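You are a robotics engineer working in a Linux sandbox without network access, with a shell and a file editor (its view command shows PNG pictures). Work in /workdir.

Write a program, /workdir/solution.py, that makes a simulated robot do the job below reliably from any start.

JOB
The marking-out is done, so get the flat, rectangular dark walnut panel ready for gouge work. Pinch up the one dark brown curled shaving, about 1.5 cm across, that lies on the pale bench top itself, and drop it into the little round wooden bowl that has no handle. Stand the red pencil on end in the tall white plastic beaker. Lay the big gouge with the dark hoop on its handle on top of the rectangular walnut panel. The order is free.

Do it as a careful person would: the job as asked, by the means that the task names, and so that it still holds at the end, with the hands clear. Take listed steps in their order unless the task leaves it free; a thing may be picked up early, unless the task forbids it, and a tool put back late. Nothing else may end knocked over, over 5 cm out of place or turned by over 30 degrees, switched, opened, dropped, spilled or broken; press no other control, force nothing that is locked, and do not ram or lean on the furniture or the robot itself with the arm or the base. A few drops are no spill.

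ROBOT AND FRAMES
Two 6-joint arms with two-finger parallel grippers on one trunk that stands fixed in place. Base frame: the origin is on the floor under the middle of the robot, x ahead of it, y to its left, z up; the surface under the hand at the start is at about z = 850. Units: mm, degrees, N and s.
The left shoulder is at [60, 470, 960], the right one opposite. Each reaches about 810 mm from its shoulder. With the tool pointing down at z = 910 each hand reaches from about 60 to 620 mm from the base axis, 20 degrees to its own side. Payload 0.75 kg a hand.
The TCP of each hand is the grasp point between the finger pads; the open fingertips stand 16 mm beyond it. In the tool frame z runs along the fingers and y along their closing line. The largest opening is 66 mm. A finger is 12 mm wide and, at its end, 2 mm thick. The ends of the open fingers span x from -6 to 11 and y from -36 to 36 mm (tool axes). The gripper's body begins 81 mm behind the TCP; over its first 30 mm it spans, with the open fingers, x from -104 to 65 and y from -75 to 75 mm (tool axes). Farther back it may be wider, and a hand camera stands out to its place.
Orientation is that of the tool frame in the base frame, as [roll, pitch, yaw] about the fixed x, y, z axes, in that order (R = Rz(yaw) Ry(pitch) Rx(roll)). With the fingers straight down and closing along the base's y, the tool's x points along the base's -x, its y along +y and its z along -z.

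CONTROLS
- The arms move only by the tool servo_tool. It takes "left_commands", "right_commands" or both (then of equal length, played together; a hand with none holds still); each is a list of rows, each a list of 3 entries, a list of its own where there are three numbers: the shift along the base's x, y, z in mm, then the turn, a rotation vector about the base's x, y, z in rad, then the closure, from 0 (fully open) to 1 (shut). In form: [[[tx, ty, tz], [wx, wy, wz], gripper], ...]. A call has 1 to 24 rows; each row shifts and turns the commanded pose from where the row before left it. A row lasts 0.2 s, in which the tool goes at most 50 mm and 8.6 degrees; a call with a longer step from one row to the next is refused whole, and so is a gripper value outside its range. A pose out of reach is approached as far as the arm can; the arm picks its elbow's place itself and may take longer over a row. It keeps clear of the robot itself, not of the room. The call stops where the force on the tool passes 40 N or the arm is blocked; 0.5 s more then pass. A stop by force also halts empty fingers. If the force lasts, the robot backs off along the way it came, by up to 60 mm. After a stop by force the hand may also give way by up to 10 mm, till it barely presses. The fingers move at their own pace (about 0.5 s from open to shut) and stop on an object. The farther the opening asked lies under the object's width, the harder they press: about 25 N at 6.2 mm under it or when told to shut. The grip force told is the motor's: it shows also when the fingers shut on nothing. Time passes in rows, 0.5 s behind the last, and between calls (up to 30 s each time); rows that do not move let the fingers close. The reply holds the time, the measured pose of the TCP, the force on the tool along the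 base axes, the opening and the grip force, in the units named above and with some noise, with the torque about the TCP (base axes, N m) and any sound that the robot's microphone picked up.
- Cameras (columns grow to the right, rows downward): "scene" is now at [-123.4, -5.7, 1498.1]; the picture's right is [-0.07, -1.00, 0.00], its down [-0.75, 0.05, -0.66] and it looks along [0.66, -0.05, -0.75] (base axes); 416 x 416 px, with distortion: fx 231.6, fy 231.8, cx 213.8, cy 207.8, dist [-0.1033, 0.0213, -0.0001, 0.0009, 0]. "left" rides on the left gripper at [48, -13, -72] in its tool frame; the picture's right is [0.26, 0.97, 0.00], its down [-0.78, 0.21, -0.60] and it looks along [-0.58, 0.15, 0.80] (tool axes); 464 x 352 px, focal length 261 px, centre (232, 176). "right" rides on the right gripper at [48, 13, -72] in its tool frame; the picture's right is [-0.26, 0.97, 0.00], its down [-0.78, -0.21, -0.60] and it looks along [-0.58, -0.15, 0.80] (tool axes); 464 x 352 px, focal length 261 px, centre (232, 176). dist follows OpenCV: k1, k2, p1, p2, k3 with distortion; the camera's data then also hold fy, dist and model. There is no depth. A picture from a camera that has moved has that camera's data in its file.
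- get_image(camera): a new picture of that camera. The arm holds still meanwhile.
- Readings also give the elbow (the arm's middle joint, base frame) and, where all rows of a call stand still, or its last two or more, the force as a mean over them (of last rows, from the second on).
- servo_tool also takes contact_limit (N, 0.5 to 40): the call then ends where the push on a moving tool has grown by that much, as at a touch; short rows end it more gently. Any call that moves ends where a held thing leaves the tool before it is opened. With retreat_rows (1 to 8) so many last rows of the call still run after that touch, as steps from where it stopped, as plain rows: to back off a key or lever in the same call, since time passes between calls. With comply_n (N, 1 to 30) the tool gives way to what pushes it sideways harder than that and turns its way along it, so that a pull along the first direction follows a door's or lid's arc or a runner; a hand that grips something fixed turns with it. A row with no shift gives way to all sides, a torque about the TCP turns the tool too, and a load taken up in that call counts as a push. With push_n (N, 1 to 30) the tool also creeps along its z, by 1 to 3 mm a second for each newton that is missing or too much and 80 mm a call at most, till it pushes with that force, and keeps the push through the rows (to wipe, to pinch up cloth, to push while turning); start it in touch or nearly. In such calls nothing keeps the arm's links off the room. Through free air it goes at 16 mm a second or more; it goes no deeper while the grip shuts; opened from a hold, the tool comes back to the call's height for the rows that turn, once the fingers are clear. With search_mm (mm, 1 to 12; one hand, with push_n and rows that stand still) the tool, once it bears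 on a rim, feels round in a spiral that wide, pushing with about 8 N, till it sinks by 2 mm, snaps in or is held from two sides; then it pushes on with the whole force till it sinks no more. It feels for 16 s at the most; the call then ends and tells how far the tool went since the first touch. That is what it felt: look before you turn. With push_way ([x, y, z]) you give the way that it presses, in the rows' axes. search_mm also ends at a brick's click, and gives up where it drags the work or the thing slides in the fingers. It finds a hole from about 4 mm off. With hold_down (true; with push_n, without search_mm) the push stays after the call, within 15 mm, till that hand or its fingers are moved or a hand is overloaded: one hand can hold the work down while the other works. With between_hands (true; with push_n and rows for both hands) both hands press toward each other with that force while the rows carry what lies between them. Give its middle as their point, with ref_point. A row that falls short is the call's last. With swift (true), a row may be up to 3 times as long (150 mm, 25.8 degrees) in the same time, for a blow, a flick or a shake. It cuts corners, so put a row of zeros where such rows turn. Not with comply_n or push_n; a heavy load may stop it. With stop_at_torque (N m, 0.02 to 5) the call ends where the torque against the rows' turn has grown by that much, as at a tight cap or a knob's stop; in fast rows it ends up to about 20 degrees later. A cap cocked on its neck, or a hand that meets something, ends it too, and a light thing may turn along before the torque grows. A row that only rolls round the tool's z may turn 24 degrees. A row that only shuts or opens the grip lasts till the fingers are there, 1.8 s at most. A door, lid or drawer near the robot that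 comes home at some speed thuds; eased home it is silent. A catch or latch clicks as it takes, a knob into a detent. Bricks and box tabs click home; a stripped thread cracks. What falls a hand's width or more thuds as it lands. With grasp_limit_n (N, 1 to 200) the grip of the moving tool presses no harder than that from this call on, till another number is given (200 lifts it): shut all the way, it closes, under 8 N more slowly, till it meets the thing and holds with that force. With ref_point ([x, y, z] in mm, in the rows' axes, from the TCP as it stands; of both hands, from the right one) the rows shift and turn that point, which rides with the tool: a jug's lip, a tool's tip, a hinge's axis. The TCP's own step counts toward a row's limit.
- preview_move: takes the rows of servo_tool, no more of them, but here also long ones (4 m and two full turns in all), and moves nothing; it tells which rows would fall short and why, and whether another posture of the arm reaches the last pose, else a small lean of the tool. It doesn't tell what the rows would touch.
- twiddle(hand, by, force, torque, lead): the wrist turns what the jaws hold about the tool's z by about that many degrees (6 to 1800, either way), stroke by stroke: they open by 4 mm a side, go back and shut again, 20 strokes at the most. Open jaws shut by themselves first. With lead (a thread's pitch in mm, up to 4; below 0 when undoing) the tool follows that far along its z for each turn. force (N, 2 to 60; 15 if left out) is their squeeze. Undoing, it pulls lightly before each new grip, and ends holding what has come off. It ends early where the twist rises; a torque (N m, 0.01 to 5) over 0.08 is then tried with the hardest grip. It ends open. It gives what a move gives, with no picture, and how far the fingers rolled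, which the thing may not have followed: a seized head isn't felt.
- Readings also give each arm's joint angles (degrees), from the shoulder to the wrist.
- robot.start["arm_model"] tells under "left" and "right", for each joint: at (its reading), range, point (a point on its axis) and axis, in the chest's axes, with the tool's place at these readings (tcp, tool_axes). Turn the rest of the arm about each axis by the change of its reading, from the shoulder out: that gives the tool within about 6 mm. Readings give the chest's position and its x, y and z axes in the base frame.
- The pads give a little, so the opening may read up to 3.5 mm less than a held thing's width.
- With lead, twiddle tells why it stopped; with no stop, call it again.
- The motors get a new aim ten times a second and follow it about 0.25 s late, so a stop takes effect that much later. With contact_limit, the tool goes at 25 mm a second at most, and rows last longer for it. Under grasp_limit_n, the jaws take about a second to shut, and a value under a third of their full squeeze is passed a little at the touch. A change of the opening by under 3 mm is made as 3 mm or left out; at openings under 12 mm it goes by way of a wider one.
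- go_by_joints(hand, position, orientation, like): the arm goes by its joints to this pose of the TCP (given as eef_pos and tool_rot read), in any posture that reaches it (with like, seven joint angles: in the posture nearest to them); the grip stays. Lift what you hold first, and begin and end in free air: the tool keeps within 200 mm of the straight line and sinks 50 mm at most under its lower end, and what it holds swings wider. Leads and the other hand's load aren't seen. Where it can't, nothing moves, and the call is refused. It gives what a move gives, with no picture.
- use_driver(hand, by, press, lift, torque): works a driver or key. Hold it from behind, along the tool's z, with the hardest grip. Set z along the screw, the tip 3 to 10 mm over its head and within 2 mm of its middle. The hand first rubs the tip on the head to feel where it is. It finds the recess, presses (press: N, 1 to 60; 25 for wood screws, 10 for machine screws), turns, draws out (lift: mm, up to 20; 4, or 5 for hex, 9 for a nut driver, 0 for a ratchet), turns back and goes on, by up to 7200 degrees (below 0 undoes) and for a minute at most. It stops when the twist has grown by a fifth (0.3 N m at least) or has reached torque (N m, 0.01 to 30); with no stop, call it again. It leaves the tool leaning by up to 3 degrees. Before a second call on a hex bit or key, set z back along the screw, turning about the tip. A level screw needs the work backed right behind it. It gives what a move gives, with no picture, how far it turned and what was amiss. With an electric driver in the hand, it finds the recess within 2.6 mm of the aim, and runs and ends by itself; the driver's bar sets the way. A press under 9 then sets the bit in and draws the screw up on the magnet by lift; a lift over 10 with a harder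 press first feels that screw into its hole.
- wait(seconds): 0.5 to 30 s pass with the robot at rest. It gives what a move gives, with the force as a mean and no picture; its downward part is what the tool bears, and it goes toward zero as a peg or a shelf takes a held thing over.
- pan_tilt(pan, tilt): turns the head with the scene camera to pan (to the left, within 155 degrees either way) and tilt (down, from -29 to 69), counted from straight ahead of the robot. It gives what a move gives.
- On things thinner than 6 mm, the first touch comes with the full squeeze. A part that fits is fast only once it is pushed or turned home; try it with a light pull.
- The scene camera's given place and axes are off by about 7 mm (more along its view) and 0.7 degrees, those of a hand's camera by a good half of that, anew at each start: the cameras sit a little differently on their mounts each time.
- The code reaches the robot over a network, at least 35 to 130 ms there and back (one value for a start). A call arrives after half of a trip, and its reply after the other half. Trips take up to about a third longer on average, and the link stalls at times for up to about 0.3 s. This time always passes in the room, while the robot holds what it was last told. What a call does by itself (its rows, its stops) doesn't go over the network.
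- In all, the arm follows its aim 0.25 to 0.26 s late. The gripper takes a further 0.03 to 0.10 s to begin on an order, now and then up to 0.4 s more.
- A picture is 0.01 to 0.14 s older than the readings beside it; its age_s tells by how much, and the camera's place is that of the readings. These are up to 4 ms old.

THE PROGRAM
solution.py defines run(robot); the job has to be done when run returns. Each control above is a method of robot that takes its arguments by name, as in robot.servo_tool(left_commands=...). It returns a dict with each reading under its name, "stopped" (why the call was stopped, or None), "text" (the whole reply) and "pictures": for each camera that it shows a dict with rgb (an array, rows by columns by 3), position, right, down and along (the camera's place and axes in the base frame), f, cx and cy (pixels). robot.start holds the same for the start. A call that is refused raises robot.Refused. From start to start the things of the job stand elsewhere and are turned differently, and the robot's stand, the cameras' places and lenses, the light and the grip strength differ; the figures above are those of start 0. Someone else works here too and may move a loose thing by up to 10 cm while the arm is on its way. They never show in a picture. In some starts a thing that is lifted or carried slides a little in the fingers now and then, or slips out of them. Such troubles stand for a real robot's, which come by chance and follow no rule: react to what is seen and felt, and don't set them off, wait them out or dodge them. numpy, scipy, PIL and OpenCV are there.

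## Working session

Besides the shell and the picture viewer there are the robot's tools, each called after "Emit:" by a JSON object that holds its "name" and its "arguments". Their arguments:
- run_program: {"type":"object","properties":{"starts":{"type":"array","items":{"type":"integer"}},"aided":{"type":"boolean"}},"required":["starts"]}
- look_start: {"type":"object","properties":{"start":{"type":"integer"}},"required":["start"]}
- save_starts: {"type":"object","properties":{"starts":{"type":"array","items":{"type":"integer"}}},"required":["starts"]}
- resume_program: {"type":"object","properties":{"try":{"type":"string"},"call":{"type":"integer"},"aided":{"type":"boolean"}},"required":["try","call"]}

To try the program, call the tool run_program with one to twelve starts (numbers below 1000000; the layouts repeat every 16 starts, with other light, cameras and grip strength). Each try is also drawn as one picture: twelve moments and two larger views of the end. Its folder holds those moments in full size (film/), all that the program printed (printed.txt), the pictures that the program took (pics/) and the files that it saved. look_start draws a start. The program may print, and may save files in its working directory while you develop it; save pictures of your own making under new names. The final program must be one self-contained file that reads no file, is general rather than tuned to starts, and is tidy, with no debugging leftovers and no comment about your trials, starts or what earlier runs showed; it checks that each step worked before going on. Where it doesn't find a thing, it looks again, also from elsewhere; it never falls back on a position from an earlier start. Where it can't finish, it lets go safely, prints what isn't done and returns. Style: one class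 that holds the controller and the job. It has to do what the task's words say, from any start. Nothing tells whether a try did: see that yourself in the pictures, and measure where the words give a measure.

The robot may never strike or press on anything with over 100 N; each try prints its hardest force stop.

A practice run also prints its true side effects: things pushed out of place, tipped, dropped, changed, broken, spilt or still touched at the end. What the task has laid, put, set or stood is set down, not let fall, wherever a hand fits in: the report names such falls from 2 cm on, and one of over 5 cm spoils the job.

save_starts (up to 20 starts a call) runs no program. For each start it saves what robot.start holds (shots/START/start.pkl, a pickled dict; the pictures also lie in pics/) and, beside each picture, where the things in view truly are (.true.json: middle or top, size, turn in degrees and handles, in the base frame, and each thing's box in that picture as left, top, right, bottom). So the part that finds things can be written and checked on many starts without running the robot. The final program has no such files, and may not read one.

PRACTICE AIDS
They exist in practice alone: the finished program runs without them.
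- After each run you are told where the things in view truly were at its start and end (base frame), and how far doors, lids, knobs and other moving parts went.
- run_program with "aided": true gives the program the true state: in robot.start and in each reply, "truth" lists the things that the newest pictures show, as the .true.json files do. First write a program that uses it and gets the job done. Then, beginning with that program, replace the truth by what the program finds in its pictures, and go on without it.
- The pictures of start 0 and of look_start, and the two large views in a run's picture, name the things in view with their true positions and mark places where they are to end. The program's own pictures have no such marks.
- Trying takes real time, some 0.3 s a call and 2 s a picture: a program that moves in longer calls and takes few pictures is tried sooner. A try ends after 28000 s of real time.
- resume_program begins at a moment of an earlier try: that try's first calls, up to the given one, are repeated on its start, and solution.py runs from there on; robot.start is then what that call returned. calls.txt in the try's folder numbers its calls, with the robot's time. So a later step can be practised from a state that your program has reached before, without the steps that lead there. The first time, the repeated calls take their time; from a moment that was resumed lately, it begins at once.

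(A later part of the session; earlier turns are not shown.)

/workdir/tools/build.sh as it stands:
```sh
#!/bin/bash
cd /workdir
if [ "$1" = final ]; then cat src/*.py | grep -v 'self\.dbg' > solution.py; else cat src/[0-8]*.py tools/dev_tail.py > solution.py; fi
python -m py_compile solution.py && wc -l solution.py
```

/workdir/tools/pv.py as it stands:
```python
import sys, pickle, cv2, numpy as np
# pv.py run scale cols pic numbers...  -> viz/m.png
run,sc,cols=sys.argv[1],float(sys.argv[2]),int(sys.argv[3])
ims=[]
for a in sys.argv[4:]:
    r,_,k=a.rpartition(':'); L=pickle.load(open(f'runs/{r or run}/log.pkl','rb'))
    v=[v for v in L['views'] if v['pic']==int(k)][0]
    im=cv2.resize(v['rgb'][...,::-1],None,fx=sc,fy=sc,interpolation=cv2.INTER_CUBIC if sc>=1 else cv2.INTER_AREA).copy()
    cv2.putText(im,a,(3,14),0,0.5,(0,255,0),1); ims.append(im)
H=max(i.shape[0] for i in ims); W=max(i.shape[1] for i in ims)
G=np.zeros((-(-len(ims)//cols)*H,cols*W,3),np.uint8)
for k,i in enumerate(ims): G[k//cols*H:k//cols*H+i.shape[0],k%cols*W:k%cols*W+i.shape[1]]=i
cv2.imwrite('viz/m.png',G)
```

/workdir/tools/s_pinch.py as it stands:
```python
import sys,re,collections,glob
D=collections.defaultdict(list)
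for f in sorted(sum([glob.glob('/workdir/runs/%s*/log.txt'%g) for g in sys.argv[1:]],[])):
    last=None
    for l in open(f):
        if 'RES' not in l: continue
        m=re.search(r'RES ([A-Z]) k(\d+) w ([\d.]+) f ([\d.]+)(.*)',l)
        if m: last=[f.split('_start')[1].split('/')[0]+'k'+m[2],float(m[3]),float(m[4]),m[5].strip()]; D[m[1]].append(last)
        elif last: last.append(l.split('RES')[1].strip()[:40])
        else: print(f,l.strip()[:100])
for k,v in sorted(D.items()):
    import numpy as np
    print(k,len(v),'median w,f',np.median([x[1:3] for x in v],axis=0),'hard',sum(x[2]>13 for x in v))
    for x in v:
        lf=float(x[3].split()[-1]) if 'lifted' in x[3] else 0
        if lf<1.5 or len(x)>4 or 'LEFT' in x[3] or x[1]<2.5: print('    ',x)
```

View /workdir/viz/m.png

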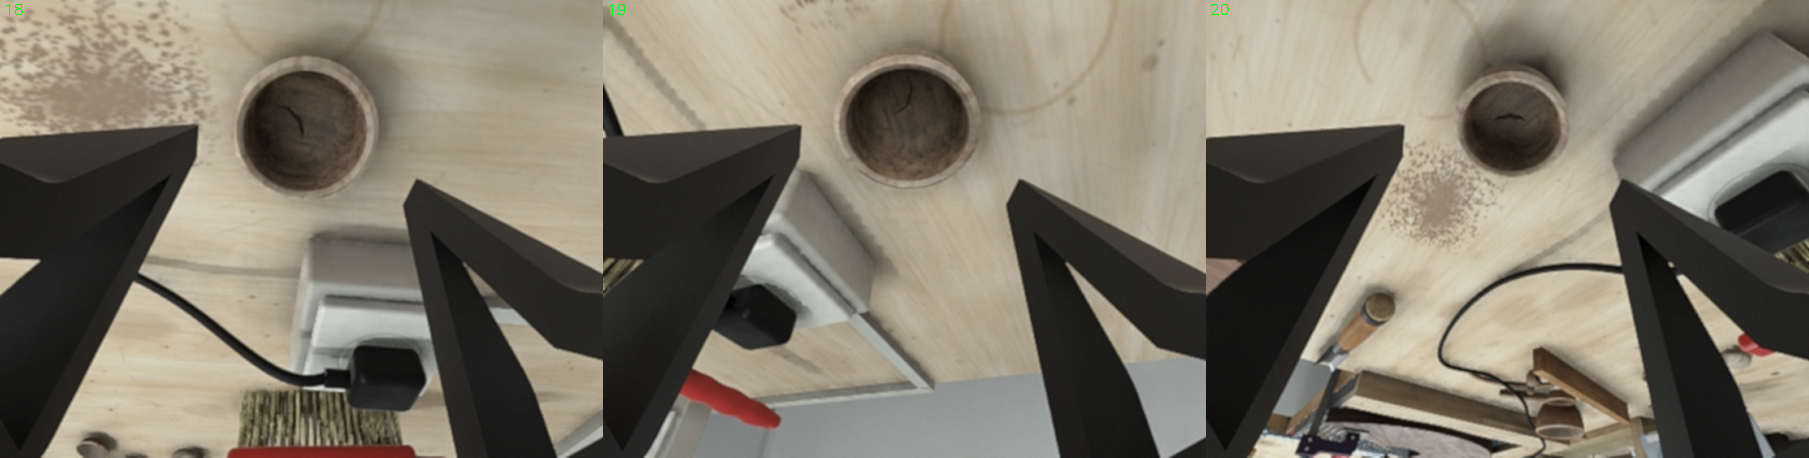

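```bash
cd /workdir && rm -rf src_v46 && cp -r src src_v46 && tools/build.sh
```

```text
1539 solution.py
```

Emit:
{"name": "run_program", "arguments": {"starts": [247,248,249,250,251,252,253,254,255,256,257,258]}}

```text
start 247: the program ran to its end; ended at 1909 s after 875 calls; force stops 5, the hardest at 40 N; side effects: none; picture: runs/047_start247/film.png
truly, at the start (base frame, mm): small wooden bowl middle [588.0, 324.0, 864.0], turned -31.0 degrees; pencil middle [331.0, 138.0, 854.0], turned -98.0 degrees; white plastic beaker middle [394.0, -136.0, 933.0], turned 20.0 degrees; hooped carving gouge middle [589.0, 133.0, 863.0], turned 75.0 degrees; walnut panel middle [431.0, 105.0, 861.0], turned 88.0 degrees
truly, at the end (base frame, mm): small wooden bowl middle [588.0, 324.0, 864.0], turned -31.0 degrees; white plastic beaker middle [394.0, -136.0, 933.0], turned 20.0 degrees; hooped carving gouge middle [469.0, 164.0, 887.0], turned 74.0 degrees; walnut panel middle [468.0, 169.0, 861.0], turned 80.0 degrees
truly, parts that move: sliding clamp jaw slides from -88 (shut) to 85 (open) mm: -0.5 at the start, -0.5 to -0.5 on the way, -0.5 at the end; clamp trigger turns from 0 (shut) to 18 (open) degrees: -0 at the start, -0 to -0 on the way, -0 at the end; vice handle turns from 0 (shut) to 6300 (open) degrees: 3734 at the start, 3734 to 3734 on the way, 3734 at the end; vice jaw slides from 0 (shut) to 70 (open) mm: 41.5 at the start, 41.5 to 41.5 on the way, 41.5 at the end; clamp release lever turns from 0 (shut) to 18 (open) degrees: -0 at the start, -0 to -0 on the way, -0 at the end
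A step failed: stopped in row 4 (left hand): the held thing left the tool; the commanded pose is now the measured one
A step failed: stopped in row 14 (left hand): the held thing left the tool; the commanded pose is now the measured one
A step failed: the shaving is not to be found
A step failed: stopped in row 12 (left hand): the held thing left the tool; the commanded pose is now the measured one
A step failed: the left hand cannot take the shaving
A step failed: stopped in row 6 (left hand): the force on the tool passed its limit at 40 N (the readings are from after the stop); the commanded pose is now the measured one
A step failed: stopped in row 11 (left hand): the force on the tool passed its limit at 40 N (the readings are from after the stop); the commanded pose is now the measured one
A step failed: stopped in row 6 (left hand): the force on the tool passed its limit at 40 N (the readings are from after the stop); the commanded pose is now the measured one
A step failed: stopped in row 10 (left hand): the force on the tool passed its limit at 40 N (the readings are from after the stop); the commanded pose is now the measured one
A step failed: stopped in row 9 (left hand): the force on the tool passed its limit at 40 N (the readings are from after the stop); the commanded pose is now the measured one
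Not done: the shaving is not in the bowl
calls 875 pics 250 time 1908.7 cpu 313

start 248: the program ran to its end; ended at 301 s after 155 calls; force stops 0; side effects: none; picture: runs/047_start248/film.png
truly, at the start (base frame, mm): small wooden bowl middle [520.0, 382.0, 864.0], turned -62.0 degrees; pencil middle [321.0, -97.0, 854.0], turned 171.0 degrees; white plastic beaker middle [431.0, -215.0, 933.0], turned -71.0 degrees; hooped carving gouge middle [557.0, 76.0, 863.0], turned 109.0 degrees; walnut panel middle [401.0, 101.0, 861.0], turned -93.0 degrees
truly, at the end (base frame, mm): small wooden bowl middle [435.0, 401.0, 864.0], turned -64.0 degrees; white plastic beaker middle [431.0, -215.0, 933.0], turned -71.0 degrees; hooped carving gouge middle [399.0, 103.0, 886.0], turned 79.0 degrees; walnut panel middle [401.0, 101.0, 861.0], turned -93.0 degrees; drill plug middle [650.0, 470.0, 905.0], turned 0.0 degrees
truly, parts that move: sliding clamp jaw slides from -88 (shut) to 85 (open) mm: -0.5 at the start, -0.5 to -0.5 on the way, -0.5 at the end; vice handle turns from 0 (shut) to 6300 (open) degrees: 3734 at the start, 3734 to 3734 on the way, 3734 at the end; vice jaw slides from 0 (shut) to 70 (open) mm: 41.5 at the start, 41.5 to 41.5 on the way, 41.5 at the end; clamp release lever turns from 0 (shut) to 18 (open) degrees: -0 at the start, -0 to -0 on the way, -0 at the end; clamp trigger turns from 0 (shut) to 18 (open) degrees: -0 at the start, -0 to -0 on the way, -0 at the end
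All done.
calls 155 pics 36 time 300.7 cpu 39

start 249: the program ran to its end; ended at 493 s after 261 calls; force stops 0; side effects: none; picture: runs/047_start249/film.png
truly, at the start (base frame, mm): small wooden bowl middle [512.0, 346.0, 864.0], turned 52.0 degrees; pencil middle [278.0, -82.0, 854.0], turned -113.0 degrees; white plastic beaker middle [434.0, -345.0, 933.0], turned -113.0 degrees; hooped carving gouge middle [532.0, -95.0, 863.0], turned -89.0 degrees; walnut panel middle [420.0, 2.0, 861.0], turned 91.0 degrees; one-hand bar clamp middle [631.0, -315.0, 789.0], turned 10.0 degrees
truly, at the end (base frame, mm): small wooden bowl middle [512.0, 346.0, 864.0], turned 52.0 degrees; white plastic beaker middle [371.0, -276.0, 933.0], turned -113.0 degrees; hooped carving gouge middle [423.0, 3.0, 885.0], turned -90.0 degrees; walnut panel middle [420.0, 2.0, 861.0], turned 91.0 degrees
truly, parts that move: vice handle turns from 0 (shut) to 6300 (open) degrees: 3734 at the start, 3734 to 3734 on the way, 3734 at the end; vice jaw slides from 0 (shut) to 70 (open) mm: 41.5 at the start, 41.5 to 41.5 on the way, 41.5 at the end; sliding clamp jaw slides from -88 (shut) to 85 (open) mm: -0.5 at the start, -0.5 to -0.5 on the way, -0.5 at the end; clamp release lever turns from 0 (shut) to 18 (open) degrees: -0 at the start, -0 to -0 on the way, -0 at the end; clamp trigger turns from 0 (shut) to 18 (open) degrees: -0 at the start, -0 to -0 on the way, -0 at the end
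A step failed: stopped in row 7 (left hand): the held thing left the tool; the commanded pose is now the measured one
A step failed: stopped in row 6 (left hand): the held thing left the tool; the commanded pose is now the measured one
All done.
calls 261 pics 59 time 492.5 cpu 67

start 250: the program ran to its end; ended at 320 s after 167 calls; force stops 0; side effects: none; picture: runs/047_start250/film.png
truly, at the start (base frame, mm): curled shaving middle [414.0, 251.0, 853.0], turned 23.0 degrees; small wooden bowl middle [467.0, 310.0, 864.0], turned 92.0 degrees; pencil middle [428.0, -53.0, 854.0], turned 26.0 degrees; white plastic beaker middle [392.0, -292.0, 933.0], turned -88.0 degrees; hooped carving gouge middle [543.0, -66.0, 863.0], turned 89.0 degrees; walnut panel middle [337.0, 112.0, 861.0], turned -85.0 degrees; drill plug middle [650.0, 370.0, 905.0], turned 0.0 degrees; one-hand bar clamp middle [631.0, -315.0, 789.0], turned 10.0 degrees
truly, at the end (base frame, mm): small wooden bowl middle [467.0, 310.0, 864.0], turned 92.0 degrees; white plastic beaker middle [392.0, -292.0, 933.0], turned -88.0 degrees; hooped carving gouge middle [340.0, 124.0, 886.0], turned 95.0 degrees; walnut panel middle [337.0, 112.0, 861.0], turned -85.0 degrees
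truly, parts that move: sliding clamp jaw slides from -88 (shut) to 85 (open) mm: -0.5 at the start, -0.5 to -0.5 on the way, -0.5 at the end; vice handle turns from 0 (shut) to 6300 (open) degrees: 3734 at the start, 3734 to 3734 on the way, 3734 at the end; vice jaw slides from 0 (shut) to 70 (open) mm: 41.5 at the start, 41.5 to 41.5 on the way, 41.5 at the end; clamp release lever turns from 0 (shut) to 18 (open) degrees: -0 at the start, -0 to -0 on the way, -0 at the end; clamp trigger turns from 0 (shut) to 18 (open) degrees: -0 at the start, -0 to -0 on the way, -0 at the end
All done.
calls 167 pics 38 time 320.1 cpu 38

start 251: the program ran to its end; ended at 563 s after 281 calls; force stops 0; side effects: none; picture: runs/047_start251/film.png
truly, at the start (base frame, mm): small wooden bowl middle [563.0, 345.0, 864.0], turned 2.0 degrees; pencil middle [329.0, 7.0, 854.0], turned 101.0 degrees; white plastic beaker middle [347.0, -194.0, 933.0], turned 149.0 degrees; hooped carving gouge middle [605.0, 112.0, 863.0], turned 104.0 degrees; walnut panel middle [448.0, 85.0, 861.0], turned -82.0 degrees
truly, at the end (base frame, mm): small wooden bowl middle [563.0, 345.0, 864.0], turned 2.0 degrees; white plastic beaker middle [347.0, -194.0, 933.0], turned 149.0 degrees; hooped carving gouge middle [447.0, 96.0, 886.0], turned 79.0 degrees; walnut panel middle [448.0, 85.0, 861.0], turned -82.0 degrees
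truly, parts that move: vice handle turns from 0 (shut) to 6300 (open) degrees: 3734 at the start, 3734 to 3734 on the way, 3734 at the end; vice jaw slides from 0 (shut) to 70 (open) mm: 41.5 at the start, 41.5 to 41.5 on the way, 41.5 at the end; sliding clamp jaw slides from -88 (shut) to 85 (open) mm: -0.5 at the start, -0.5 to -0.5 on the way, -0.5 at the end; clamp release lever turns from 0 (shut) to 18 (open) degrees: -0 at the start, -0 to -0 on the way, -0 at the end; clamp trigger turns from 0 (shut) to 18 (open) degrees: -0 at the start, -0 to -0 on the way, -0 at the end
A step failed: the shaving is not in the fingers
A step failed: stopped in row 8 (right hand): the held thing left the tool; the commanded pose is now the measured one
All done.
calls 281 pics 56 time 562.5 cpu 61

start 252: the program ran to its end; ended at 608 s after 315 calls; force stops 1, the hardest at 40 N; side effects: none; picture: runs/047_start252/film.png
truly, at the start (base frame, mm): small wooden bowl middle [523.0, 384.0, 864.0], turned 154.0 degrees; pencil middle [289.0, -22.0, 854.0], turned -135.0 degrees; white plastic beaker middle [279.0, -212.0, 933.0], turned 146.0 degrees; hooped carving gouge middle [561.0, 50.0, 863.0], turned -99.0 degrees; walnut panel middle [343.0, 145.0, 861.0], turned -174.0 degrees
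truly, at the end (base frame, mm): small wooden bowl middle [523.0, 387.0, 864.0], turned 156.0 degrees; white plastic beaker middle [337.0, -239.0, 933.0], turned 146.0 degrees; hooped carving gouge middle [334.0, 144.0, 886.0], turned -173.0 degrees; walnut panel middle [343.0, 145.0, 861.0], turned -174.0 degrees
truly, parts that move: sliding clamp jaw slides from -88 (shut) to 85 (open) mm: -0.5 at the start, -0.5 to -0.5 on the way, -0.5 at the end; vice handle turns from 0 (shut) to 6300 (open) degrees: 3734 at the start, 3734 to 3734 on the way, 3734 at the end; vice jaw slides from 0 (shut) to 70 (open) mm: 41.5 at the start, 41.5 to 41.5 on the way, 41.5 at the end; clamp release lever turns from 0 (shut) to 18 (open) degrees: -0 at the start, -0 to -0 on the way, -0 at the end; clamp trigger turns from 0 (shut) to 18 (open) degrees: -0 at the start, -0 to -0 on the way, -0 at the end
A step failed: the shaving is not in the fingers
A step failed: stopped in row 2 (left hand): the force on the tool passed its limit at 40 N (the readings are from after the stop); the commanded pose is now the measured one
All done.
calls 315 pics 71 time 607.8 cpu 80

start 253: the program ran to its end; ended at 337 s after 177 calls; force stops 0; side effects: none; picture: runs/047_start253/film.png
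truly, at the start (base frame, mm): small wooden bowl middle [501.0, 411.0, 864.0], turned 71.0 degrees; pencil middle [394.0, -63.0, 854.0], turned 179.0 degrees; white plastic beaker middle [395.0, -155.0, 933.0], turned 104.0 degrees; hooped carving gouge middle [543.0, 129.0, 863.0], turned -83.0 degrees; walnut panel middle [346.0, 200.0, 861.0], turned -168.0 degrees
truly, at the end (base frame, mm): small wooden bowl middle [501.0, 411.0, 864.0], turned 71.0 degrees; white plastic beaker middle [395.0, -155.0, 933.0], turned 104.0 degrees; hooped carving gouge middle [336.0, 199.0, 886.0], turned -168.0 degrees; walnut panel middle [346.0, 200.0, 861.0], turned -168.0 degrees; drill plug middle [650.0, 470.0, 905.0], turned 0.0 degrees
truly, parts that move: vice handle turns from 0 (shut) to 6300 (open) degrees: 3734 at the start, 3734 to 3734 on the way, 3734 at the end; vice jaw slides from 0 (shut) to 70 (open) mm: 41.5 at the start, 41.5 to 41.5 on the way, 41.5 at the end; clamp release lever turns from 0 (shut) to 18 (open) degrees: -0 at the start, -0 to -0 on the way, -0 at the end; sliding clamp jaw slides from -88 (shut) to 85 (open) mm: -0.5 at the start, -0.5 to -0.5 on the way, -0.5 at the end; clamp trigger turns from 0 (shut) to 18 (open) degrees: -0 at the start, -0 to -0 on the way, -0 at the end
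All done.
calls 177 pics 44 time 337.4 cpu 48

start 254: the program ran to its end; ended at 408 s after 211 calls; force stops 0; side effects: none; picture: runs/047_start254/film.png
truly, at the start (base frame, mm): curled shaving middle [339.0, 261.0, 853.0], turned -34.0 degrees; small wooden bowl middle [486.0, 190.0, 864.0], turned 27.0 degrees; pencil middle [315.0, -198.0, 854.0], turned -85.0 degrees; white plastic beaker middle [404.0, -268.0, 933.0], turned 20.0 degrees; hooped carving gouge middle [549.0, -89.0, 863.0], turned -105.0 degrees; walnut panel middle [417.0, -1.0, 861.0], turned -88.0 degrees; drill plug middle [650.0, 370.0, 905.0], turned 0.0 degrees; one-hand bar clamp middle [631.0, -315.0, 789.0], turned 10.0 degrees
truly, at the end (base frame, mm): curled shaving middle [489.0, 189.0, 858.0], turned -39.0 degrees; small wooden bowl middle [486.0, 190.0, 864.0], turned 27.0 degrees; white plastic beaker middle [404.0, -268.0, 933.0], turned 20.0 degrees; hooped carving gouge middle [424.0, 0.0, 886.0], turned -88.0 degrees; walnut panel middle [417.0, -1.0, 861.0], turned -88.0 degrees
truly, parts that move: clamp release lever turns from 0 (shut) to 18 (open) degrees: -0 at the start, -0 to -0 on the way, -0 at the end; sliding clamp jaw slides from -88 (shut) to 85 (open) mm: -0.5 at the start, -0.5 to -0.5 on the way, -0.5 at the end; vice handle turns from 0 (shut) to 6300 (open) degrees: 3734 at the start, 3734 to 3734 on the way, 3734 at the end; vice jaw slides from 0 (shut) to 70 (open) mm: 41.5 at the start, 41.5 to 41.5 on the way, 41.5 at the end; clamp trigger turns from 0 (shut) to 18 (open) degrees: -0 at the start, -0 to -0 on the way, -0 at the end
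A step failed: the pencil is not in the fingers
All done.
calls 211 pics 47 time 408.1 cpu 52

start 255: the program ran to its end; ended at 491 s after 249 calls; force stops 0; side effects: none; picture: runs/047_start255/film.png
truly, at the start (base frame, mm): curled shaving middle [325.0, 306.0, 853.0], turned -179.0 degrees; small wooden bowl middle [470.0, 285.0, 864.0], turned -97.0 degrees; pencil middle [283.0, -223.0, 854.0], turned -137.0 degrees; white plastic beaker middle [434.0, -177.0, 933.0], turned 19.0 degrees; hooped carving gouge middle [546.0, 13.0, 863.0], turned 113.0 degrees; walnut panel middle [319.0, 39.0, 861.0], turned -70.0 degrees; drill plug middle [650.0, 370.0, 905.0], turned 0.0 degrees; one-hand bar clamp middle [631.0, -315.0, 789.0], turned 10.0 degrees
truly, at the end (base frame, mm): small wooden bowl middle [470.0, 285.0, 864.0], turned -97.0 degrees; white plastic beaker middle [434.0, -177.0, 933.0], turned 19.0 degrees; hooped carving gouge middle [313.0, 39.0, 885.0], turned 140.0 degrees; walnut panel middle [319.0, 39.0, 861.0], turned -70.0 degrees
truly, parts that move: clamp release lever turns from 0 (shut) to 18 (open) degrees: -0 at the start, -0 to -0 on the way, -0 at the end; sliding clamp jaw slides from -88 (shut) to 85 (open) mm: -0.5 at the start, -0.5 to -0.5 on the way, -0.5 at the end; vice handle turns from 0 (shut) to 6300 (open) degrees: 3734 at the start, 3734 to 3734 on the way, 3734 at the end; vice jaw slides from 0 (shut) to 70 (open) mm: 41.5 at the start, 41.5 to 41.5 on the way, 41.5 at the end; clamp trigger turns from 0 (shut) to 18 (open) degrees: -0 at the start, -0 to -0 on the way, -0 at the end
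A step failed: the shaving is not in the fingers
All done.
calls 249 pics 54 time 490.8 cpu 64

start 256: the program ran to its end; ended at 377 s after 200 calls; force stops 0; side effects: none; picture: runs/047_start256/film.png
truly, at the start (base frame, mm): small wooden bowl middle [542.0, 341.0, 864.0], turned -75.0 degrees; pencil middle [285.0, -53.0, 854.0], turned 75.0 degrees; white plastic beaker middle [315.0, -223.0, 933.0], turned -51.0 degrees; hooped carving gouge middle [522.0, 42.0, 863.0], turned -76.0 degrees; walnut panel middle [320.0, 197.0, 861.0], turned -144.0 degrees
truly, at the end (base frame, mm): curled shaving middle [539.0, 342.0, 858.0], turned 161.0 degrees; small wooden bowl middle [542.0, 341.0, 864.0], turned -75.0 degrees; white plastic beaker middle [315.0, -223.0, 933.0], turned -51.0 degrees; hooped carving gouge middle [318.0, 198.0, 885.0], turned -144.0 degrees; walnut panel middle [320.0, 197.0, 861.0], turned -144.0 degrees; drill plug middle [650.0, 470.0, 905.0], turned 0.0 degrees
truly, parts that move: sliding clamp jaw slides from -88 (shut) to 85 (open) mm: -0.5 at the start, -0.5 to -0.5 on the way, -0.5 at the end; vice handle turns from 0 (shut) to 6300 (open) degrees: 3734 at the start, 3734 to 3734 on the way, 3734 at the end; vice jaw slides from 0 (shut) to 70 (open) mm: 41.5 at the start, 41.5 to 41.5 on the way, 41.5 at the end; clamp release lever turns from 0 (shut) to 18 (open) degrees: -0 at the start, -0 to -0 on the way, -0 at the end; clamp trigger turns from 0 (shut) to 18 (open) degrees: -0 at the start, -0 to -0 on the way, -0 at the end
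All done.
calls 200 pics 41 time 377.0 cpu 44

start 257: the program ran to its end; ended at 671 s after 342 calls; force stops 0; side effects: none; picture: runs/047_start257/film.png
truly, at the start (base frame, mm): curled shaving middle [349.0, 277.0, 853.0], turned -27.0 degrees; small wooden bowl middle [537.0, 245.0, 864.0], turned 83.0 degrees; pencil middle [274.0, -10.0, 854.0], turned 67.0 degrees; white plastic beaker middle [413.0, -287.0, 933.0], turned 175.0 degrees; hooped carving gouge middle [545.0, -45.0, 863.0], turned 88.0 degrees; walnut panel middle [421.0, -11.0, 861.0], turned -100.0 degrees; drill plug middle [650.0, 370.0, 905.0], turned 0.0 degrees
truly, at the end (base frame, mm): curled shaving middle [536.0, 244.0, 858.0], turned -29.0 degrees; small wooden bowl middle [537.0, 245.0, 864.0], turned 83.0 degrees; white plastic beaker middle [406.0, -365.0, 933.0], turned 173.0 degrees; hooped carving gouge middle [426.0, -1.0, 886.0], turned 79.0 degrees; walnut panel middle [421.0, -11.0, 861.0], turned -100.0 degrees
truly, parts that move: sliding clamp jaw slides from -88 (shut) to 85 (open) mm: -0.5 at the start, -0.5 to -0.5 on the way, -0.5 at the end; vice handle turns from 0 (shut) to 6300 (open) degrees: 3734 at the start, 3734 to 3734 on the way, 3734 at the end; vice jaw slides from 0 (shut) to 70 (open) mm: 41.5 at the start, 41.5 to 41.5 on the way, 41.5 at the end; clamp release lever turns from 0 (shut) to 18 (open) degrees: -0 at the start, -0 to -0 on the way, -0 at the end; clamp trigger turns from 0 (shut) to 18 (open) degrees: -0 at the start, -0 to -0 on the way, -0 at the end
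A step failed: the pencil cannot be brought over the beaker
All done.
calls 342 pics 84 time 670.5 cpu 66

start 258: the program ran to its end; ended at 513 s after 268 calls; force stops 0; side effects: none; picture: runs/047_start258/film.png
truly, at the start (base frame, mm): small wooden bowl middle [609.0, 265.0, 864.0], turned 9.0 degrees; pencil middle [326.0, -116.0, 854.0], turned -78.0 degrees; white plastic beaker middle [402.0, -283.0, 933.0], turned -17.0 degrees; hooped carving gouge middle [544.0, 15.0, 863.0], turned -89.0 degrees; walnut panel middle [410.0, 87.0, 861.0], turned 96.0 degrees
truly, at the end (base frame, mm): small wooden bowl middle [609.0, 265.0, 864.0], turned 9.0 degrees; white plastic beaker middle [402.0, -283.0, 933.0], turned -17.0 degrees; hooped carving gouge middle [414.0, 85.0, 885.0], turned -96.0 degrees; walnut panel middle [410.0, 87.0, 861.0], turned 96.0 degrees
truly, parts that move: clamp release lever turns from 0 (shut) to 18 (open) degrees: -0 at the start, -0 to -0 on the way, -0 at the end; sliding clamp jaw slides from -88 (shut) to 85 (open) mm: -0.5 at the start, -0.5 to -0.5 on the way, -0.5 at the end; vice handle turns from 0 (shut) to 6300 (open) degrees: 3734 at the start, 3734 to 3734 on the way, 3734 at the end; vice jaw slides from 0 (shut) to 70 (open) mm: 41.5 at the start, 41.5 to 41.5 on the way, 41.5 at the end
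A step failed: the pencil is not in the fingers
A step failed: the pencil cannot be brought over the beaker
All done.
calls 268 pics 59 time 512.6 cpu 71
```

```bash
cd /workdir; for s in 247 249 251 252 255; do echo "-- $s"; grep 'gripped\|PRINT A\|nudge\|NEW PLACE' runs/047_start$s/log.txt | grep -v '^\[4 ' | cut -c1-130; done; diff src_v37/60_move.py src/60_move.py; diff src_v37/80_job.py src/80_job.py | head -60
```

```text
-- 247
[38 p13 t65]   gripped shaving width 3.1 force 32.8 off [ 0.1  1.1 -0.5] F [2.1, 1.7, 5.7]
PRINT A step failed: stopped in row 4 (left hand): the held thing left the tool; the commanded pose is now the measured one
[74 p21 t135]   gripped shaving width 3.9 force 5.9 off [-0.7 -1.2 -0.5] F [2.1, -0.6, 3.1]
PRINT A step failed: stopped in row 14 (left hand): the held thing left the tool; the commanded pose is now the measured one
PRINT A step failed: the shaving is not to be found
[283 p100 t599]   NEW PLACE panel
[308 p105 t658]   gripped pencil width 6.2 force 32.7 off [ 2.1 -0.   0.5] F [1.8, 1.2, 5.7]
[348 p113 t747]   nudge gouge cost 114.9 way [0.2 1.  0. ] gaps [(13.64)]
[368 p116 t786]   nudge gouge cost 115.3 way [0.2 1.  0. ] gaps [(15.84)]
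[388 p119 t826]   nudge gouge cost 114.1 way [0.2 1.  0. ] gaps [(15.99)]
[420 p122 t878]   gripped gouge width 28.0 force 32.6 off [-1.  -1.1  1.3] F [-20.0, 10.4, -0.6]
PRINT A step failed: stopped in row 12 (left hand): the held thing left the tool; the commanded pose is now the measured one
[454 p128 t946]   gripped gouge width 27.7 force 32.8 off [-3.7 -2.3 -0.2] F [-22.9, 11.7, 8.0]
[639 p193 t1375]   nudge shaving cost 32.3 way [-0.9 -0.5  0. ] gaps [(1.09)]
PRINT A step failed: the left hand cannot take the shaving
[663 p195 t1417]   NEW PLACE gouge
[683 p203 t1468]   nudge shaving cost 15.5 way [-0.3 -0.9  0. ] gaps [(7.91)]
PRINT A step failed: stopped in row 6 (left hand): the force on the tool passed its limit at 40 N (the readings are from after the
[719 p212 t1549]   nudge shaving cost 16.8 way [-0.3 -1.   0. ] gaps [(7.39)]
PRINT A step failed: stopped in row 11 (left hand): the force on the tool passed its limit at 40 N (the readings are from after th
[755 p221 t1631]   nudge shaving cost 17.6 way [-0.3 -1.   0. ] gaps [(6.60)]
PRINT A step failed: stopped in row 6 (left hand): the force on the tool passed its limit at 40 N (the readings are from after the
[796 p233 t1719]   nudge shaving cost 17.2 way [-0.1 -1.   0. ] gaps [(6.54)]
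PRINT A step failed: stopped in row 10 (left hand): the force on the tool passed its limit at 40 N (the readings are from after th
[831 p242 t1797]   nudge shaving cost 15.5 way [-0.3 -0.9  0. ] gaps [(8.20)]
PRINT A step failed: stopped in row 9 (left hand): the force on the tool passed its limit at 40 N (the readings are from after the
-- 249
[40 p14 t71]   gripped shaving width 3.1 force 26.0 off [ 0.  -1.   0.4] F [2.9, -1.0, 2.9]
PRINT A step failed: stopped in row 7 (left hand): the held thing left the tool; the commanded pose is now the measured one
[75 p21 t140]   gripped shaving width 5.3 force 7.1 off [ 0.1  1.9 -0.9] F [6.3, 1.1, 7.2]
PRINT A step failed: stopped in row 6 (left hand): the held thing left the tool; the commanded pose is now the measured one
[104 p31 t203]   NEW PLACE beaker
[128 p38 t244]   gripped pencil width 6.1 force 26.0 off [-1.3  1.2  0.5] F [3.1, 5.0, 8.6]
[161 p41 t288]   gripped pencil width 6.1 force 26.0 off [ 0.5 -1.1  5.5] F [0.8, 0.5, -0.5]
[210 p49 t373]   gripped gouge width 28.1 force 25.9 off [-1.1  0.9 -0.5] F [2.0, 1.5, 5.3]
[261 p59 t492]   NEW PLACE gouge
PRINT All done.
-- 251
[37 p12 t68]   gripped shaving width 2.3 force 0.1 off [1.5 1.5 4.3] F [1.2, -1.3, 8.8]
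PRINT A step failed: the shaving is not in the fingers
[65 p18 t116]   gripped shaving width 3.8 force 7.9 off [ 0.1 -1.  -0.5] F [6.4, -2.7, 6.1]
[112 p31 t220]   gripped pencil width 6.1 force 32.7 off [ 1.3  1.3 -0.8] F [2.5, -2.4, 5.8]
[152 p34 t296]   gripped pencil width 6.7 force 33.0 off [2.  0.1 0. ] F [-5.6, -10.6, 0.1]
PRINT A step failed: stopped in row 8 (right hand): the held thing left the tool; the commanded pose is now the measured one
[186 p40 t366]   gripped pencil width 6.7 force 32.6 off [ 3.  -0.9 -1.5] F [-8.1, -12.6, 0.9]
[239 p48 t475]   gripped gouge width 28.1 force 32.5 off [-0.5  0.6  0.8] F [2.3, -1.6, 4.5]
PRINT All done.
-- 252
[36 p12 t64]   gripped shaving width 2.7 force 0.2 off [-1.6 -1.5  1.6] F [-4.3, 0.4, 8.1]
PRINT A step failed: the shaving is not in the fingers
[58 p19 t116]   nudge shaving cost 13.5 way [-0.4 -0.9  0. ] gaps [(-2.04)]
[76 p21 t147]   NEW PLACE bowl
PRINT A step failed: stopped in row 2 (left hand): the force on the tool passed its limit at 40 N (the readings are from after the
[102 p26 t190]   NEW PLACE bowl
[130 p33 t257]   gripped shaving width 4.6 force 7.0 off [-0.7 -0.5 -0.9] F [1.9, -0.7, 5.5]
[177 p47 t347]   gripped pencil width 5.3 force 32.3 off [-0.4 -2.2 -0.2] F [-0.6, -2.6, 3.0]
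[200 p49 t391]   NEW PLACE beaker
[214 p52 t408]   gripped pencil width 6.1 force 32.1 off [-0.1 -1.8  1.8] F [0.3, 2.2, 4.2]
[271 p63 t522]   gripped gouge width 27.7 force 32.0 off [1.3 0.3 0.6] F [5.5, -3.0, 4.7]
PRINT All done.
-- 255
[39 p14 t65]   gripped shaving width 2.0 force 0.1 off [-0.5 -0.7  0.6] F [3.3, -3.3, 8.5]
PRINT A step failed: the shaving is not in the fingers
[71 p22 t126]   gripped shaving width 3.7 force 7.0 off [-2.6  0.2 -0.5] F [1.7, -0.8, 6.3]
[115 p35 t208]   gripped pencil width 5.9 force 32.9 off [-0.6 -1.6  0.4] F [-4.5, -6.2, 1.6]
[150 p38 t264]   gripped pencil width 6.2 force 32.6 off [-1.  -0.5  2.4] F [-3.9, -2.4, 2.8]
[201 p46 t374]   gripped gouge width 27.9 force 32.1 off [ 0.4  0.6 -0. ] F [0.1, -0.1, 3.6]
PRINT All done.
107c107,108
<                 self.command(arm, [self.inverse(arm, position + (levels[-1] + EASE) * UP, axes)], may_reverse=False)
---
>                 eased = self.inverse(arm, position + (levels[-1] + EASE) * UP, axes)
>                 self.command(arm, [eased], may_reverse=False)
109,110c110
<                 return True
<         return False
---
>                 return
2a3,5
>     def hemmed_in(self, name, grasp_cost):
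>         return grasp_cost > CRAMPED[name] and bool(self.neighbours(name))
> 
4,8c7,16
<         """The arm that can best take a thing, and what that costs."""
<         costs = {key: plan(arm, self.find(name)).cost for key, arm in self.arms.items()}
<         if np.isinf(min(costs.values())):
<             return self.nearest_arm(self.find(name).place), np.inf
<         return self.arms[min(costs, key=costs.get)], min(costs.values())
---
>         """The arm that can best take a thing, or else rake it free; and the least cost of a grasp."""
>         thing = self.find(name)
>         costs = {key: plan(arm, thing).cost for key, arm in self.arms.items()}
>         hemmed_in = self.hemmed_in(name, min(costs.values()))
> 
>         def rank(arm):
>             return (hemmed_in and self.plan_raking(arm, name).cost, costs[arm.name],
>                     np.linalg.norm(thing.place - arm.shoulder))
> 
>         return min(self.arms.values(), key=rank), min(costs.values())
38c46,47
<         if not self.sight(arm, name, 20, least_seen=0.25) or self.apart(name, self.things[name], planned[name]) > 14:
---
>         seen = self.sight(arm, name, 20, least_seen=0.25)
>         if not seen or self.apart(name, self.things[name], planned[name]) > 14:
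56,57c65
<             hemmed_in = name != "gouge" and grasp.cost > CRAMPED and self.neighbours(name) and tried < 3
<             stroke = hemmed_in and self.plan_raking(arm, name)
---
>             stroke = tried < 3 and self.hemmed_in(name, grasp.cost) and self.plan_raking(arm, name)
75c83,84
<         self.touch_down(arm, position, axes, above=6 + max(to_panel_top, 0))
---
>         self.touch_down(arm, position, axes, above=6 + max(to_panel_top, 0), beyond=25)
>         thing.place[2] += min(self.pose(arm)[0][2] - position[2] + 4, 0)     # it lies lower than was thought
89c98,99
<         if np.isfinite(self.strain(arm, path)).all() and self.clearance(arm, path, arm.opening, arm.load).min() > 12:
---
>         within_reach = np.isfinite(self.strain(arm, path)).all()
>         if within_reach and self.clearance(arm, path, arm.opening, arm.load).min() > 12:
```

```bash
cd /workdir && for s in 251 252 255; do echo "-- $s"; awk '/gripped shaving/{print; n++; if(n==1){getline; exit}} /hand shaving|step|eased|shift miss|cal /' runs/047_start$s/log.txt | cut -c1-135; grep 'hand shaving (' runs/047_start$s/log.txt | sed -n '4,5p' | cut -c1-110; done; echo; grep 'shaving (\|mark\|== \|hand panel\|hand bowl' runs/047_start247/log.txt | awk -F'info' '{print $1}' | cut -c1-125 | sed -n '1,45p'
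```

```text
-- 251
[12 p5 t24]   cal left target [400.  376.1 850. ] ties 6 errors [-0.  -0.   0.3  2.6 -2.8  0.1 -0.2 -2.1 -1.2]
[19 p8 t40]   hand shaving (place=([494.3, 308.6, 850. ]), yaw=(1.79), fit=(1.0), mode=0, info=([ 1. ,  0.8,  3. , 16.4,  0.1]))
[21 p9 t42]   hand shaving (place=([494.7, 308.5, 850. ]), yaw=(1.79), fit=(1.0), mode=0, info=([ 1. ,  0.8,  3.2, 16.4,  0.1]))
[26 p12 t51]   hand shaving (place=([494.7, 308.4, 850. ]), yaw=(1.79), fit=(1.0), mode=0, info=([ 1. ,  0.8,  3. , 17.1,  0.1]))
[28 p12 t57]   shift miss [-0.7  0.8 -5.7]
[29 p12 t60]   shift miss [ 0.8  0.5 -0.1]
[30 p12 t61]   step 4.5 at 5.2 F [2.0, -1.9, 5.6] xy [ 0.1 -0.4]
[31 p12 t62]   step 3.0 at 3.8 F [2.0, -1.7, 4.8] xy [-0.   0.4]
[32 p12 t62]   step 1.5 at 2.1 F [-0.2, 0.2, 4.5] xy [-0.   0.4]
[33 p12 t63]   step 0.0 at 0.1 F [1.9, -1.4, 5.0] xy [-0.3  0.4]
[34 p12 t64]   step -1.5 at -0.2 F [-2.1, 0.1, 7.6] xy [-0.2  0.5]
[35 p12 t65]   step -3.0 at -0.3 F [-2.2, 0.3, 9.3] xy [-0.1  0.5]
[36 p12 t66]   eased -0.0 F [-5.4, 1.4, 1.8] xy [-0.3  0.5]
[37 p12 t68]   gripped shaving width 2.3 force 0.1 off [1.5 1.5 4.3] F [1.2, -1.3, 8.8]
[50 p15 t93]   hand shaving (place=([494.7, 309. , 850. ]), yaw=(1.80), fit=(1.0), mode=0, info=([ 1. ,  0.8, 
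[54 p18 t100]   hand shaving (place=([494.7, 308.7, 850. ]), yaw=(1.81), fit=(1.0), mode=0, info=([ 1. ,  0.8,
-- 252
[12 p5 t24]   cal left target [360.  375.8 850. ] ties 6 errors [ 0.  -0.1  0.3 -3.4  2.1 -0.6  3.5  1.5  2.7]
[19 p8 t41]   hand shaving (place=([452.6, 322. , 850. ]), yaw=(2.20), fit=(1.0), mode=0, info=([ 1. ,  0.8,  2.9, 16.5,  0.1]))
[21 p9 t43]   hand shaving (place=([452.5, 321.7, 850. ]), yaw=(2.19), fit=(1.0), mode=0, info=([ 1. ,  0.8,  3. , 16.4,  0.1]))
[25 p12 t48]   hand shaving (place=([452.4, 321.4, 850. ]), yaw=(2.20), fit=(1.0), mode=0, info=([ 1. ,  0.8,  3. , 17. ,  0.2]))
[27 p12 t54]   shift miss [-1.2 -1.2 -4.7]
[28 p12 t57]   shift miss [ 0.7  0.  -0.2]
[29 p12 t58]   step 4.5 at 4.4 F [1.4, -0.5, 6.3] xy [-0.5 -0.6]
[30 p12 t58]   step 3.0 at 3.2 F [1.7, -0.1, 6.4] xy [-0.3 -0.7]
[31 p12 t59]   step 1.5 at 2.0 F [0.6, 0.5, 5.2] xy [-0.2 -1.1]
[32 p12 t60]   step 0.0 at -0.4 F [-2.9, 1.6, 3.7] xy [-0.9 -0.6]
[33 p12 t61]   step -1.5 at -0.7 F [2.3, 0.2, 5.5] xy [-0.6 -0.4]
[34 p12 t62]   step -3.0 at -0.8 F [-3.3, 2.4, 8.5] xy [-0.6 -0.4]
[35 p12 t62]   eased 0.0 F [-7.1, 3.8, 1.0] xy [-0.7 -0.3]
[36 p12 t64]   gripped shaving width 2.7 force 0.2 off [-1.6 -1.5  1.6] F [-4.3, 0.4, 8.1]
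[50 p16 t92]   hand shaving (place=([533.5, 359.8, 850. ]), yaw=(2.72), fit=(0.27), mode=0, info=([1. , 1.1, 2
[58 p19 t116]   hand shaving (place=([531.4, 360.1, 850. ]), yaw=(2.85), fit=(1.0), mode=0, info=([ 1. ,  0.6,
-- 255
[12 p5 t23]   cal left target [400.  425.9 850. ] ties 6 errors [ 0.   0.1 -0.2 -0.2 -1.6 -0.7  4.8  3.3 -4.2]
[22 p10 t41]   hand shaving (place=([331.6, 307.9, 850. ]), yaw=(-3.10), fit=(1.0), mode=0, info=([ 1. ,  0.7,  2.9, 16.6,  0.1]))
[24 p11 t43]   hand shaving (place=([331.9, 307.9, 850. ]), yaw=(-3.10), fit=(1.0), mode=0, info=([ 1. ,  0.7,  2.9, 16.8,  0.1]))
[28 p14 t49]   hand shaving (place=([332.2, 307.9, 850. ]), yaw=(-3.11), fit=(1.0), mode=0, info=([ 1. ,  0.7,  3.2, 16. ,  0.1]))
[30 p14 t55]   shift miss [ 0.3 -0.7  3.2]
[31 p14 t57]   shift miss [ 0.8  0.8 -0.1]
[32 p14 t58]   step 4.5 at 4.3 F [-0.2, 0.0, 6.3] xy [-0.4 -1.1]
[33 p14 t58]   step 3.0 at 3.1 F [1.7, -0.1, 5.9] xy [-0.4 -1.1]
[34 p14 t59]   step 1.5 at 1.8 F [0.0, -0.8, 6.0] xy [-0.7 -1.1]
[35 p14 t60]   step 0.0 at 0.5 F [0.1, -1.5, 6.7] xy [-0.5 -1.4]
[36 p14 t61]   step -1.5 at -0.2 F [-0.3, -0.9, 14.3] xy [-0.2 -0.9]
[37 p14 t62]   step -3.0 at -0.2 F [-0.3, -2.0, 17.1] xy [-0.2 -0.9]
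[38 p14 t62]   eased -0.0 F [1.1, -1.6, 4.3] xy [-0.3 -0.7]
[39 p14 t65]   gripped shaving width 2.0 force 0.1 off [-0.5 -0.7  0.6] F [3.3, -3.3, 8.5]
[56 p19 t102]   hand shaving (place=([332.9, 315.9, 850. ]), yaw=(-3.12), fit=(1.0), mode=0, info=([ 1. ,  0.7
[60 p22 t110]   hand shaving (place=([333.2, 315.6, 850. ]), yaw=(-3.13), fit=(1.0), mode=0, info=([ 1. ,  0.7

[4 p1 t4] == put_shaving_in_bowl 0
[14 p6 t28]   hand bowl (fit=(0.82), place=([590., 331., 850.]), yaw=(0.0), seen=(1.0))
[19 p8 t40]   mark (place=([468.8, 498.8, 850. ]), yaw=(2.46), fit=(1.0), mode=0, 
[21 p9 t42]   hand shaving (place=([469.6, 498.9, 850. ]), yaw=(2.47), fit=(1.0), mode=0, 
[23 p10 t44]   hand shaving (place=([469.7, 499.1, 850. ]), yaw=(2.46), fit=(1.0), mode=0, 
[27 p13 t49]   hand shaving (place=([470.3, 498.5, 850. ]), yaw=(2.47), fit=(1.0), mode=0, 
[47 p14 t79] == put_shaving_in_bowl 1
[50 p15 t89]   hand bowl (fit=(0.83), place=([590., 331., 850.]), yaw=(0.0), seen=(1.0))
[54 p16 t102]   hand bowl (fit=(0.68), place=([588., 329., 850.]), yaw=(0.0), seen=(1.0))
[57 p17 t110]   hand bowl (fit=(0.60), place=([589., 331., 850.]), yaw=(0.0), seen=(1.0))
[59 p18 t114]   hand shaving (place=([476.3, 484.7, 850. ]), yaw=(2.69), fit=(1.0), mode=0, 
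[63 p21 t119]   hand shaving (place=([476.5, 484.4, 850. ]), yaw=(2.69), fit=(1.0), mode=0, 
[83 p22 t152] == put_shaving_in_bowl 2
[86 p23 t162]   hand bowl (fit=(0.83), place=([590., 331., 850.]), yaw=(0.0), seen=(1.0))
[90 p24 t175]   hand bowl (fit=(0.67), place=([588., 329., 850.]), yaw=(0.0), seen=(1.0))
[93 p25 t183]   hand bowl (fit=(0.58), place=([589., 331., 850.]), yaw=(0.0), seen=(1.0))
[108 p32 t214]   mark (place=([508.7, 203.5, 850. ]), yaw=(2.99), fit=(0.77), mode=1, 
[116 p35 t239]   mark (place=([545.4, -36.5, 850. ]), yaw=(1.59), fit=(0.28), mode=0, 
[121 p37 t252]   mark (place=([516.3,  -3.5, 850. ]), yaw=(-2.70), fit=(0.27), mode=0, 
[125 p39 t259]   mark (place=([374.2,   8.6, 850. ]), yaw=(1.69), fit=(0.24), mode=1, 
[143 p46 t299]   mark (place=([360. , 115.5, 850. ]), yaw=(1.55), fit=(0.19), mode=1, 
[148 p48 t312]   mark (place=([360.3, 155.8, 850. ]), yaw=(1.53), fit=(0.16), mode=1, 
[155 p51 t326]   mark (place=([276.5, -39.8, 850. ]), yaw=(1.59), fit=(0.35), mode=1, 
[159 p53 t334]   mark (place=([275.6,  24.7, 850. ]), yaw=(1.62), fit=(0.27), mode=1, 
[163 p55 t338]   mark (place=([275.6,  12. , 850. ]), yaw=(1.57), fit=(0.18), mode=1, 
[172 p59 t353]   mark (place=([546.9,  47.9, 850. ]), yaw=(1.13), fit=(0.35), mode=0, 
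[202 p72 t416]   mark (place=([528.6, 220.2, 850. ]), yaw=(2.65), fit=(0.33), mode=0, 
[217 p77 t459]   mark (place=([544.2,  74.9, 850. ]), yaw=(1.20), fit=(0.26), mode=0, 
[283 p100 t599] == stand_pencil_in_beaker 0
[332 p107 t702] == stand_pencil_in_beaker 1
[335 p108 t710] == lay_gouge_on_panel 0
[341 p109 t729]   hand panel (fit=(0.82), place=([485.5, 170. , 850. ]), yaw=(1.54), seen=(0.89))
[429 p123 t894] == lay_gouge_on_panel 1
[432 p124 t904]   hand panel (fit=(0.78), place=([485.5, 171. , 850. ]), yaw=(1.54), seen=(0.86))
[470 p129 t967] == lay_gouge_on_panel 2
[472 p130 t969]   hand panel (fit=(0.38), place=([481.5, 179. , 850. ]), yaw=(1.54), seen=(0.90))
[474 p131 t972] == put_shaving_in_bowl 0
[476 p132 t977]   hand bowl (fit=(0.81), place=([590., 330., 850.]), yaw=(0.0), seen=(1.0))
[479 p133 t985]   hand bowl (fit=(0.68), place=([588., 329., 850.]), yaw=(0.0), seen=(1.0))
[482 p134 t993]   hand bowl (fit=(0.63), place=([589., 331., 850.]), yaw=(0.0), seen=(1.0))
[488 p137 t1005]   mark (place=([557.5,  65. , 850. ]), yaw=(-2.50), fit=(0.43), mode=0, 
[496 p139 t1033]   mark (place=([419.5,  70.1, 850. ]), yaw=(2.50), fit=(0.27), mode=0, 
[500 p141 t1040]   mark (place=([565.3, 281. , 850. ]), yaw=(2.54), fit=(0.16), mode=0, 
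[508 p144 t1057]   mark (place=([548.7, 181.2, 850. ]), yaw=(1.57), fit=(0.54), mode=1, 
[520 p148 t1092]   mark (place=([544.5, -36.5, 850. ]), yaw=(1.57), fit=(0.22), mode=0, 
```

```bash
cd /workdir && grep -l 'RES [A-Z] k' runs/*/log.txt | sed 's/runs\///; s/_start.*//' | uniq -c | tr '\n' ' '; echo; for r in $(grep -l 'RES [A-Z] k' runs/*/log.txt | sed 's/runs\///; s/_start.*//' | uniq); do echo "== $r $(grep -h '^VARIANTS' runs/${r}_*/solution.py | head -1 | cut -c1-260)"; python3 tools/s_pinch.py $r | awk '/^[A-Z] /{if(n)print s" bad "c; s=$0;c=0;n=1;next}{c++}END{print s" bad "c}'; done
```

```text
      4 034       6 036 
== 034 VARIANTS = dict(P=(2.6, 200), R=(2.6, 5), T=(2.0, 3))
P 35 median w,f [4.  5.1] hard 3 bad 15
R 33 median w,f [4.  5.9] hard 2 bad 9
T 34 median w,f [4.2  3.95] hard 0 bad 13
== 036 VARIANTS = dict(R=(2.6, 5), U=(2.6, 7.5), V=(3.2, 6))
R 53 median w,f [4.5 6. ] hard 4 bad 12
U 53 median w,f [4.4 7.8] hard 2 bad 12
V 52 median w,f [4.4 6.8] hard 9 bad 10
```

```bash
cd /workdir && python3 tools/pv.py 047_start247 0.9 4 32 33 34 193 201 203 205 212; grep 'shaving (\|nudge\|grasp cost\|STOP' runs/047_start247/log.txt | awk -F'info' '{print $1}' | cut -c1-140 | sed -n '14,32p'; sed -n '/p203 t1468/,/PRINT/p' runs/047_start247/log.txt | cut -c1-150 | head -24
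```

```text
[368 p116 t786]   nudge gouge cost 115.3 way [0.2 1.  0. ] gaps [(15.84)]
[384 p117 t816]   grasp cost 6.2 near ['panel']
[388 p119 t826]   nudge gouge cost 114.1 way [0.2 1.  0. ] gaps [(15.99)]
[404 p120 t856]   grasp cost 6.0 near ['panel']
   STOP {'left_eef_pos': [589.4, 128.2, 930.3], 'left_wrist_force': [5.6, -3.7, 0.7], 'left_width': 0.0, 'left_finger_force': 26.1, 'right_e
[435 p126 t908]   grasp cost 3.5 near ['panel']
[633 p189 t1366]   hand shaving (place=([546.2,  71.8, 850. ]), yaw=(-2.57), fit=(0.37), mode=0, 
[635 p190 t1370]   hand shaving (place=([545.1,  69.8, 850. ]), yaw=(-2.86), fit=(0.28), mode=0, 
[636 p191 t1370]   grasp cost 19.0 near ['panel']
[639 p193 t1375]   hand shaving (place=([545. ,  73.9, 850. ]), yaw=(-2.81), fit=(0.22), mode=0, 
[639 p193 t1375]   nudge shaving cost 32.3 way [-0.9 -0.5  0. ] gaps [(1.09)]
[656 p194 t1405]   hand shaving (place=([513. ,  64.1, 850. ]), yaw=(-2.84), fit=(0.30), mode=0, 
[656 p194 t1405]   grasp cost inf near ['panel', 'gouge']
[676 p199 t1457]   hand shaving (place=([513. ,  65.6, 850. ]), yaw=(-2.94), fit=(0.28), mode=0, 
[677 p200 t1457]   grasp cost inf near ['panel']
[680 p202 t1461]   hand shaving (place=([513.3,  65.5, 850. ]), yaw=(-2.36), fit=(0.86), mode=0, 
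[682 p203 t1465]   hand shaving (place=([513.3,  65.5, 850. ]), yaw=(-2.85), fit=(0.21), mode=0, 
[683 p203 t1468]   nudge shaving cost 15.5 way [-0.3 -0.9  0. ] gaps [(7.91)]
   STOP {'left_eef_pos': [505.0, 67.3, 888.8], 'left_wrist_force': [-8.3, 7.3, -3.1], 'left_width': 0.0, 'left_finger_force': 0.0, 'right_ee
[683 p203 t1468]   nudge shaving cost 15.5 way [-0.3 -0.9  0. ] gaps [(7.91)]
[685 p203 t1471]   shift miss [ 0.4  0.7 -4.9]
[686 p203 t1474]   shift miss [ -2.7   3.1 -16.7]
[687 p203 t1475]   shift miss [-2.7  3.2 -4.7]
[688 p203 t1478]   shift miss [ -3.3   3.3 -16.6]
[689 p203 t1480]   shift miss [-3.   3.1 -4.7]
   STOP {'left_eef_pos': [505.0, 67.3, 888.8], 'left_wrist_force': [-8.3, 7.3, -3.1], 'left_width': 0.0, 'left_finger_force': 0.0, 'right_eef_pos': [2
PRINT A step failed: stopped in row 6 (left hand): the force on the tool passed its limit at 40 N (the readings are from after the stop); the commande
```

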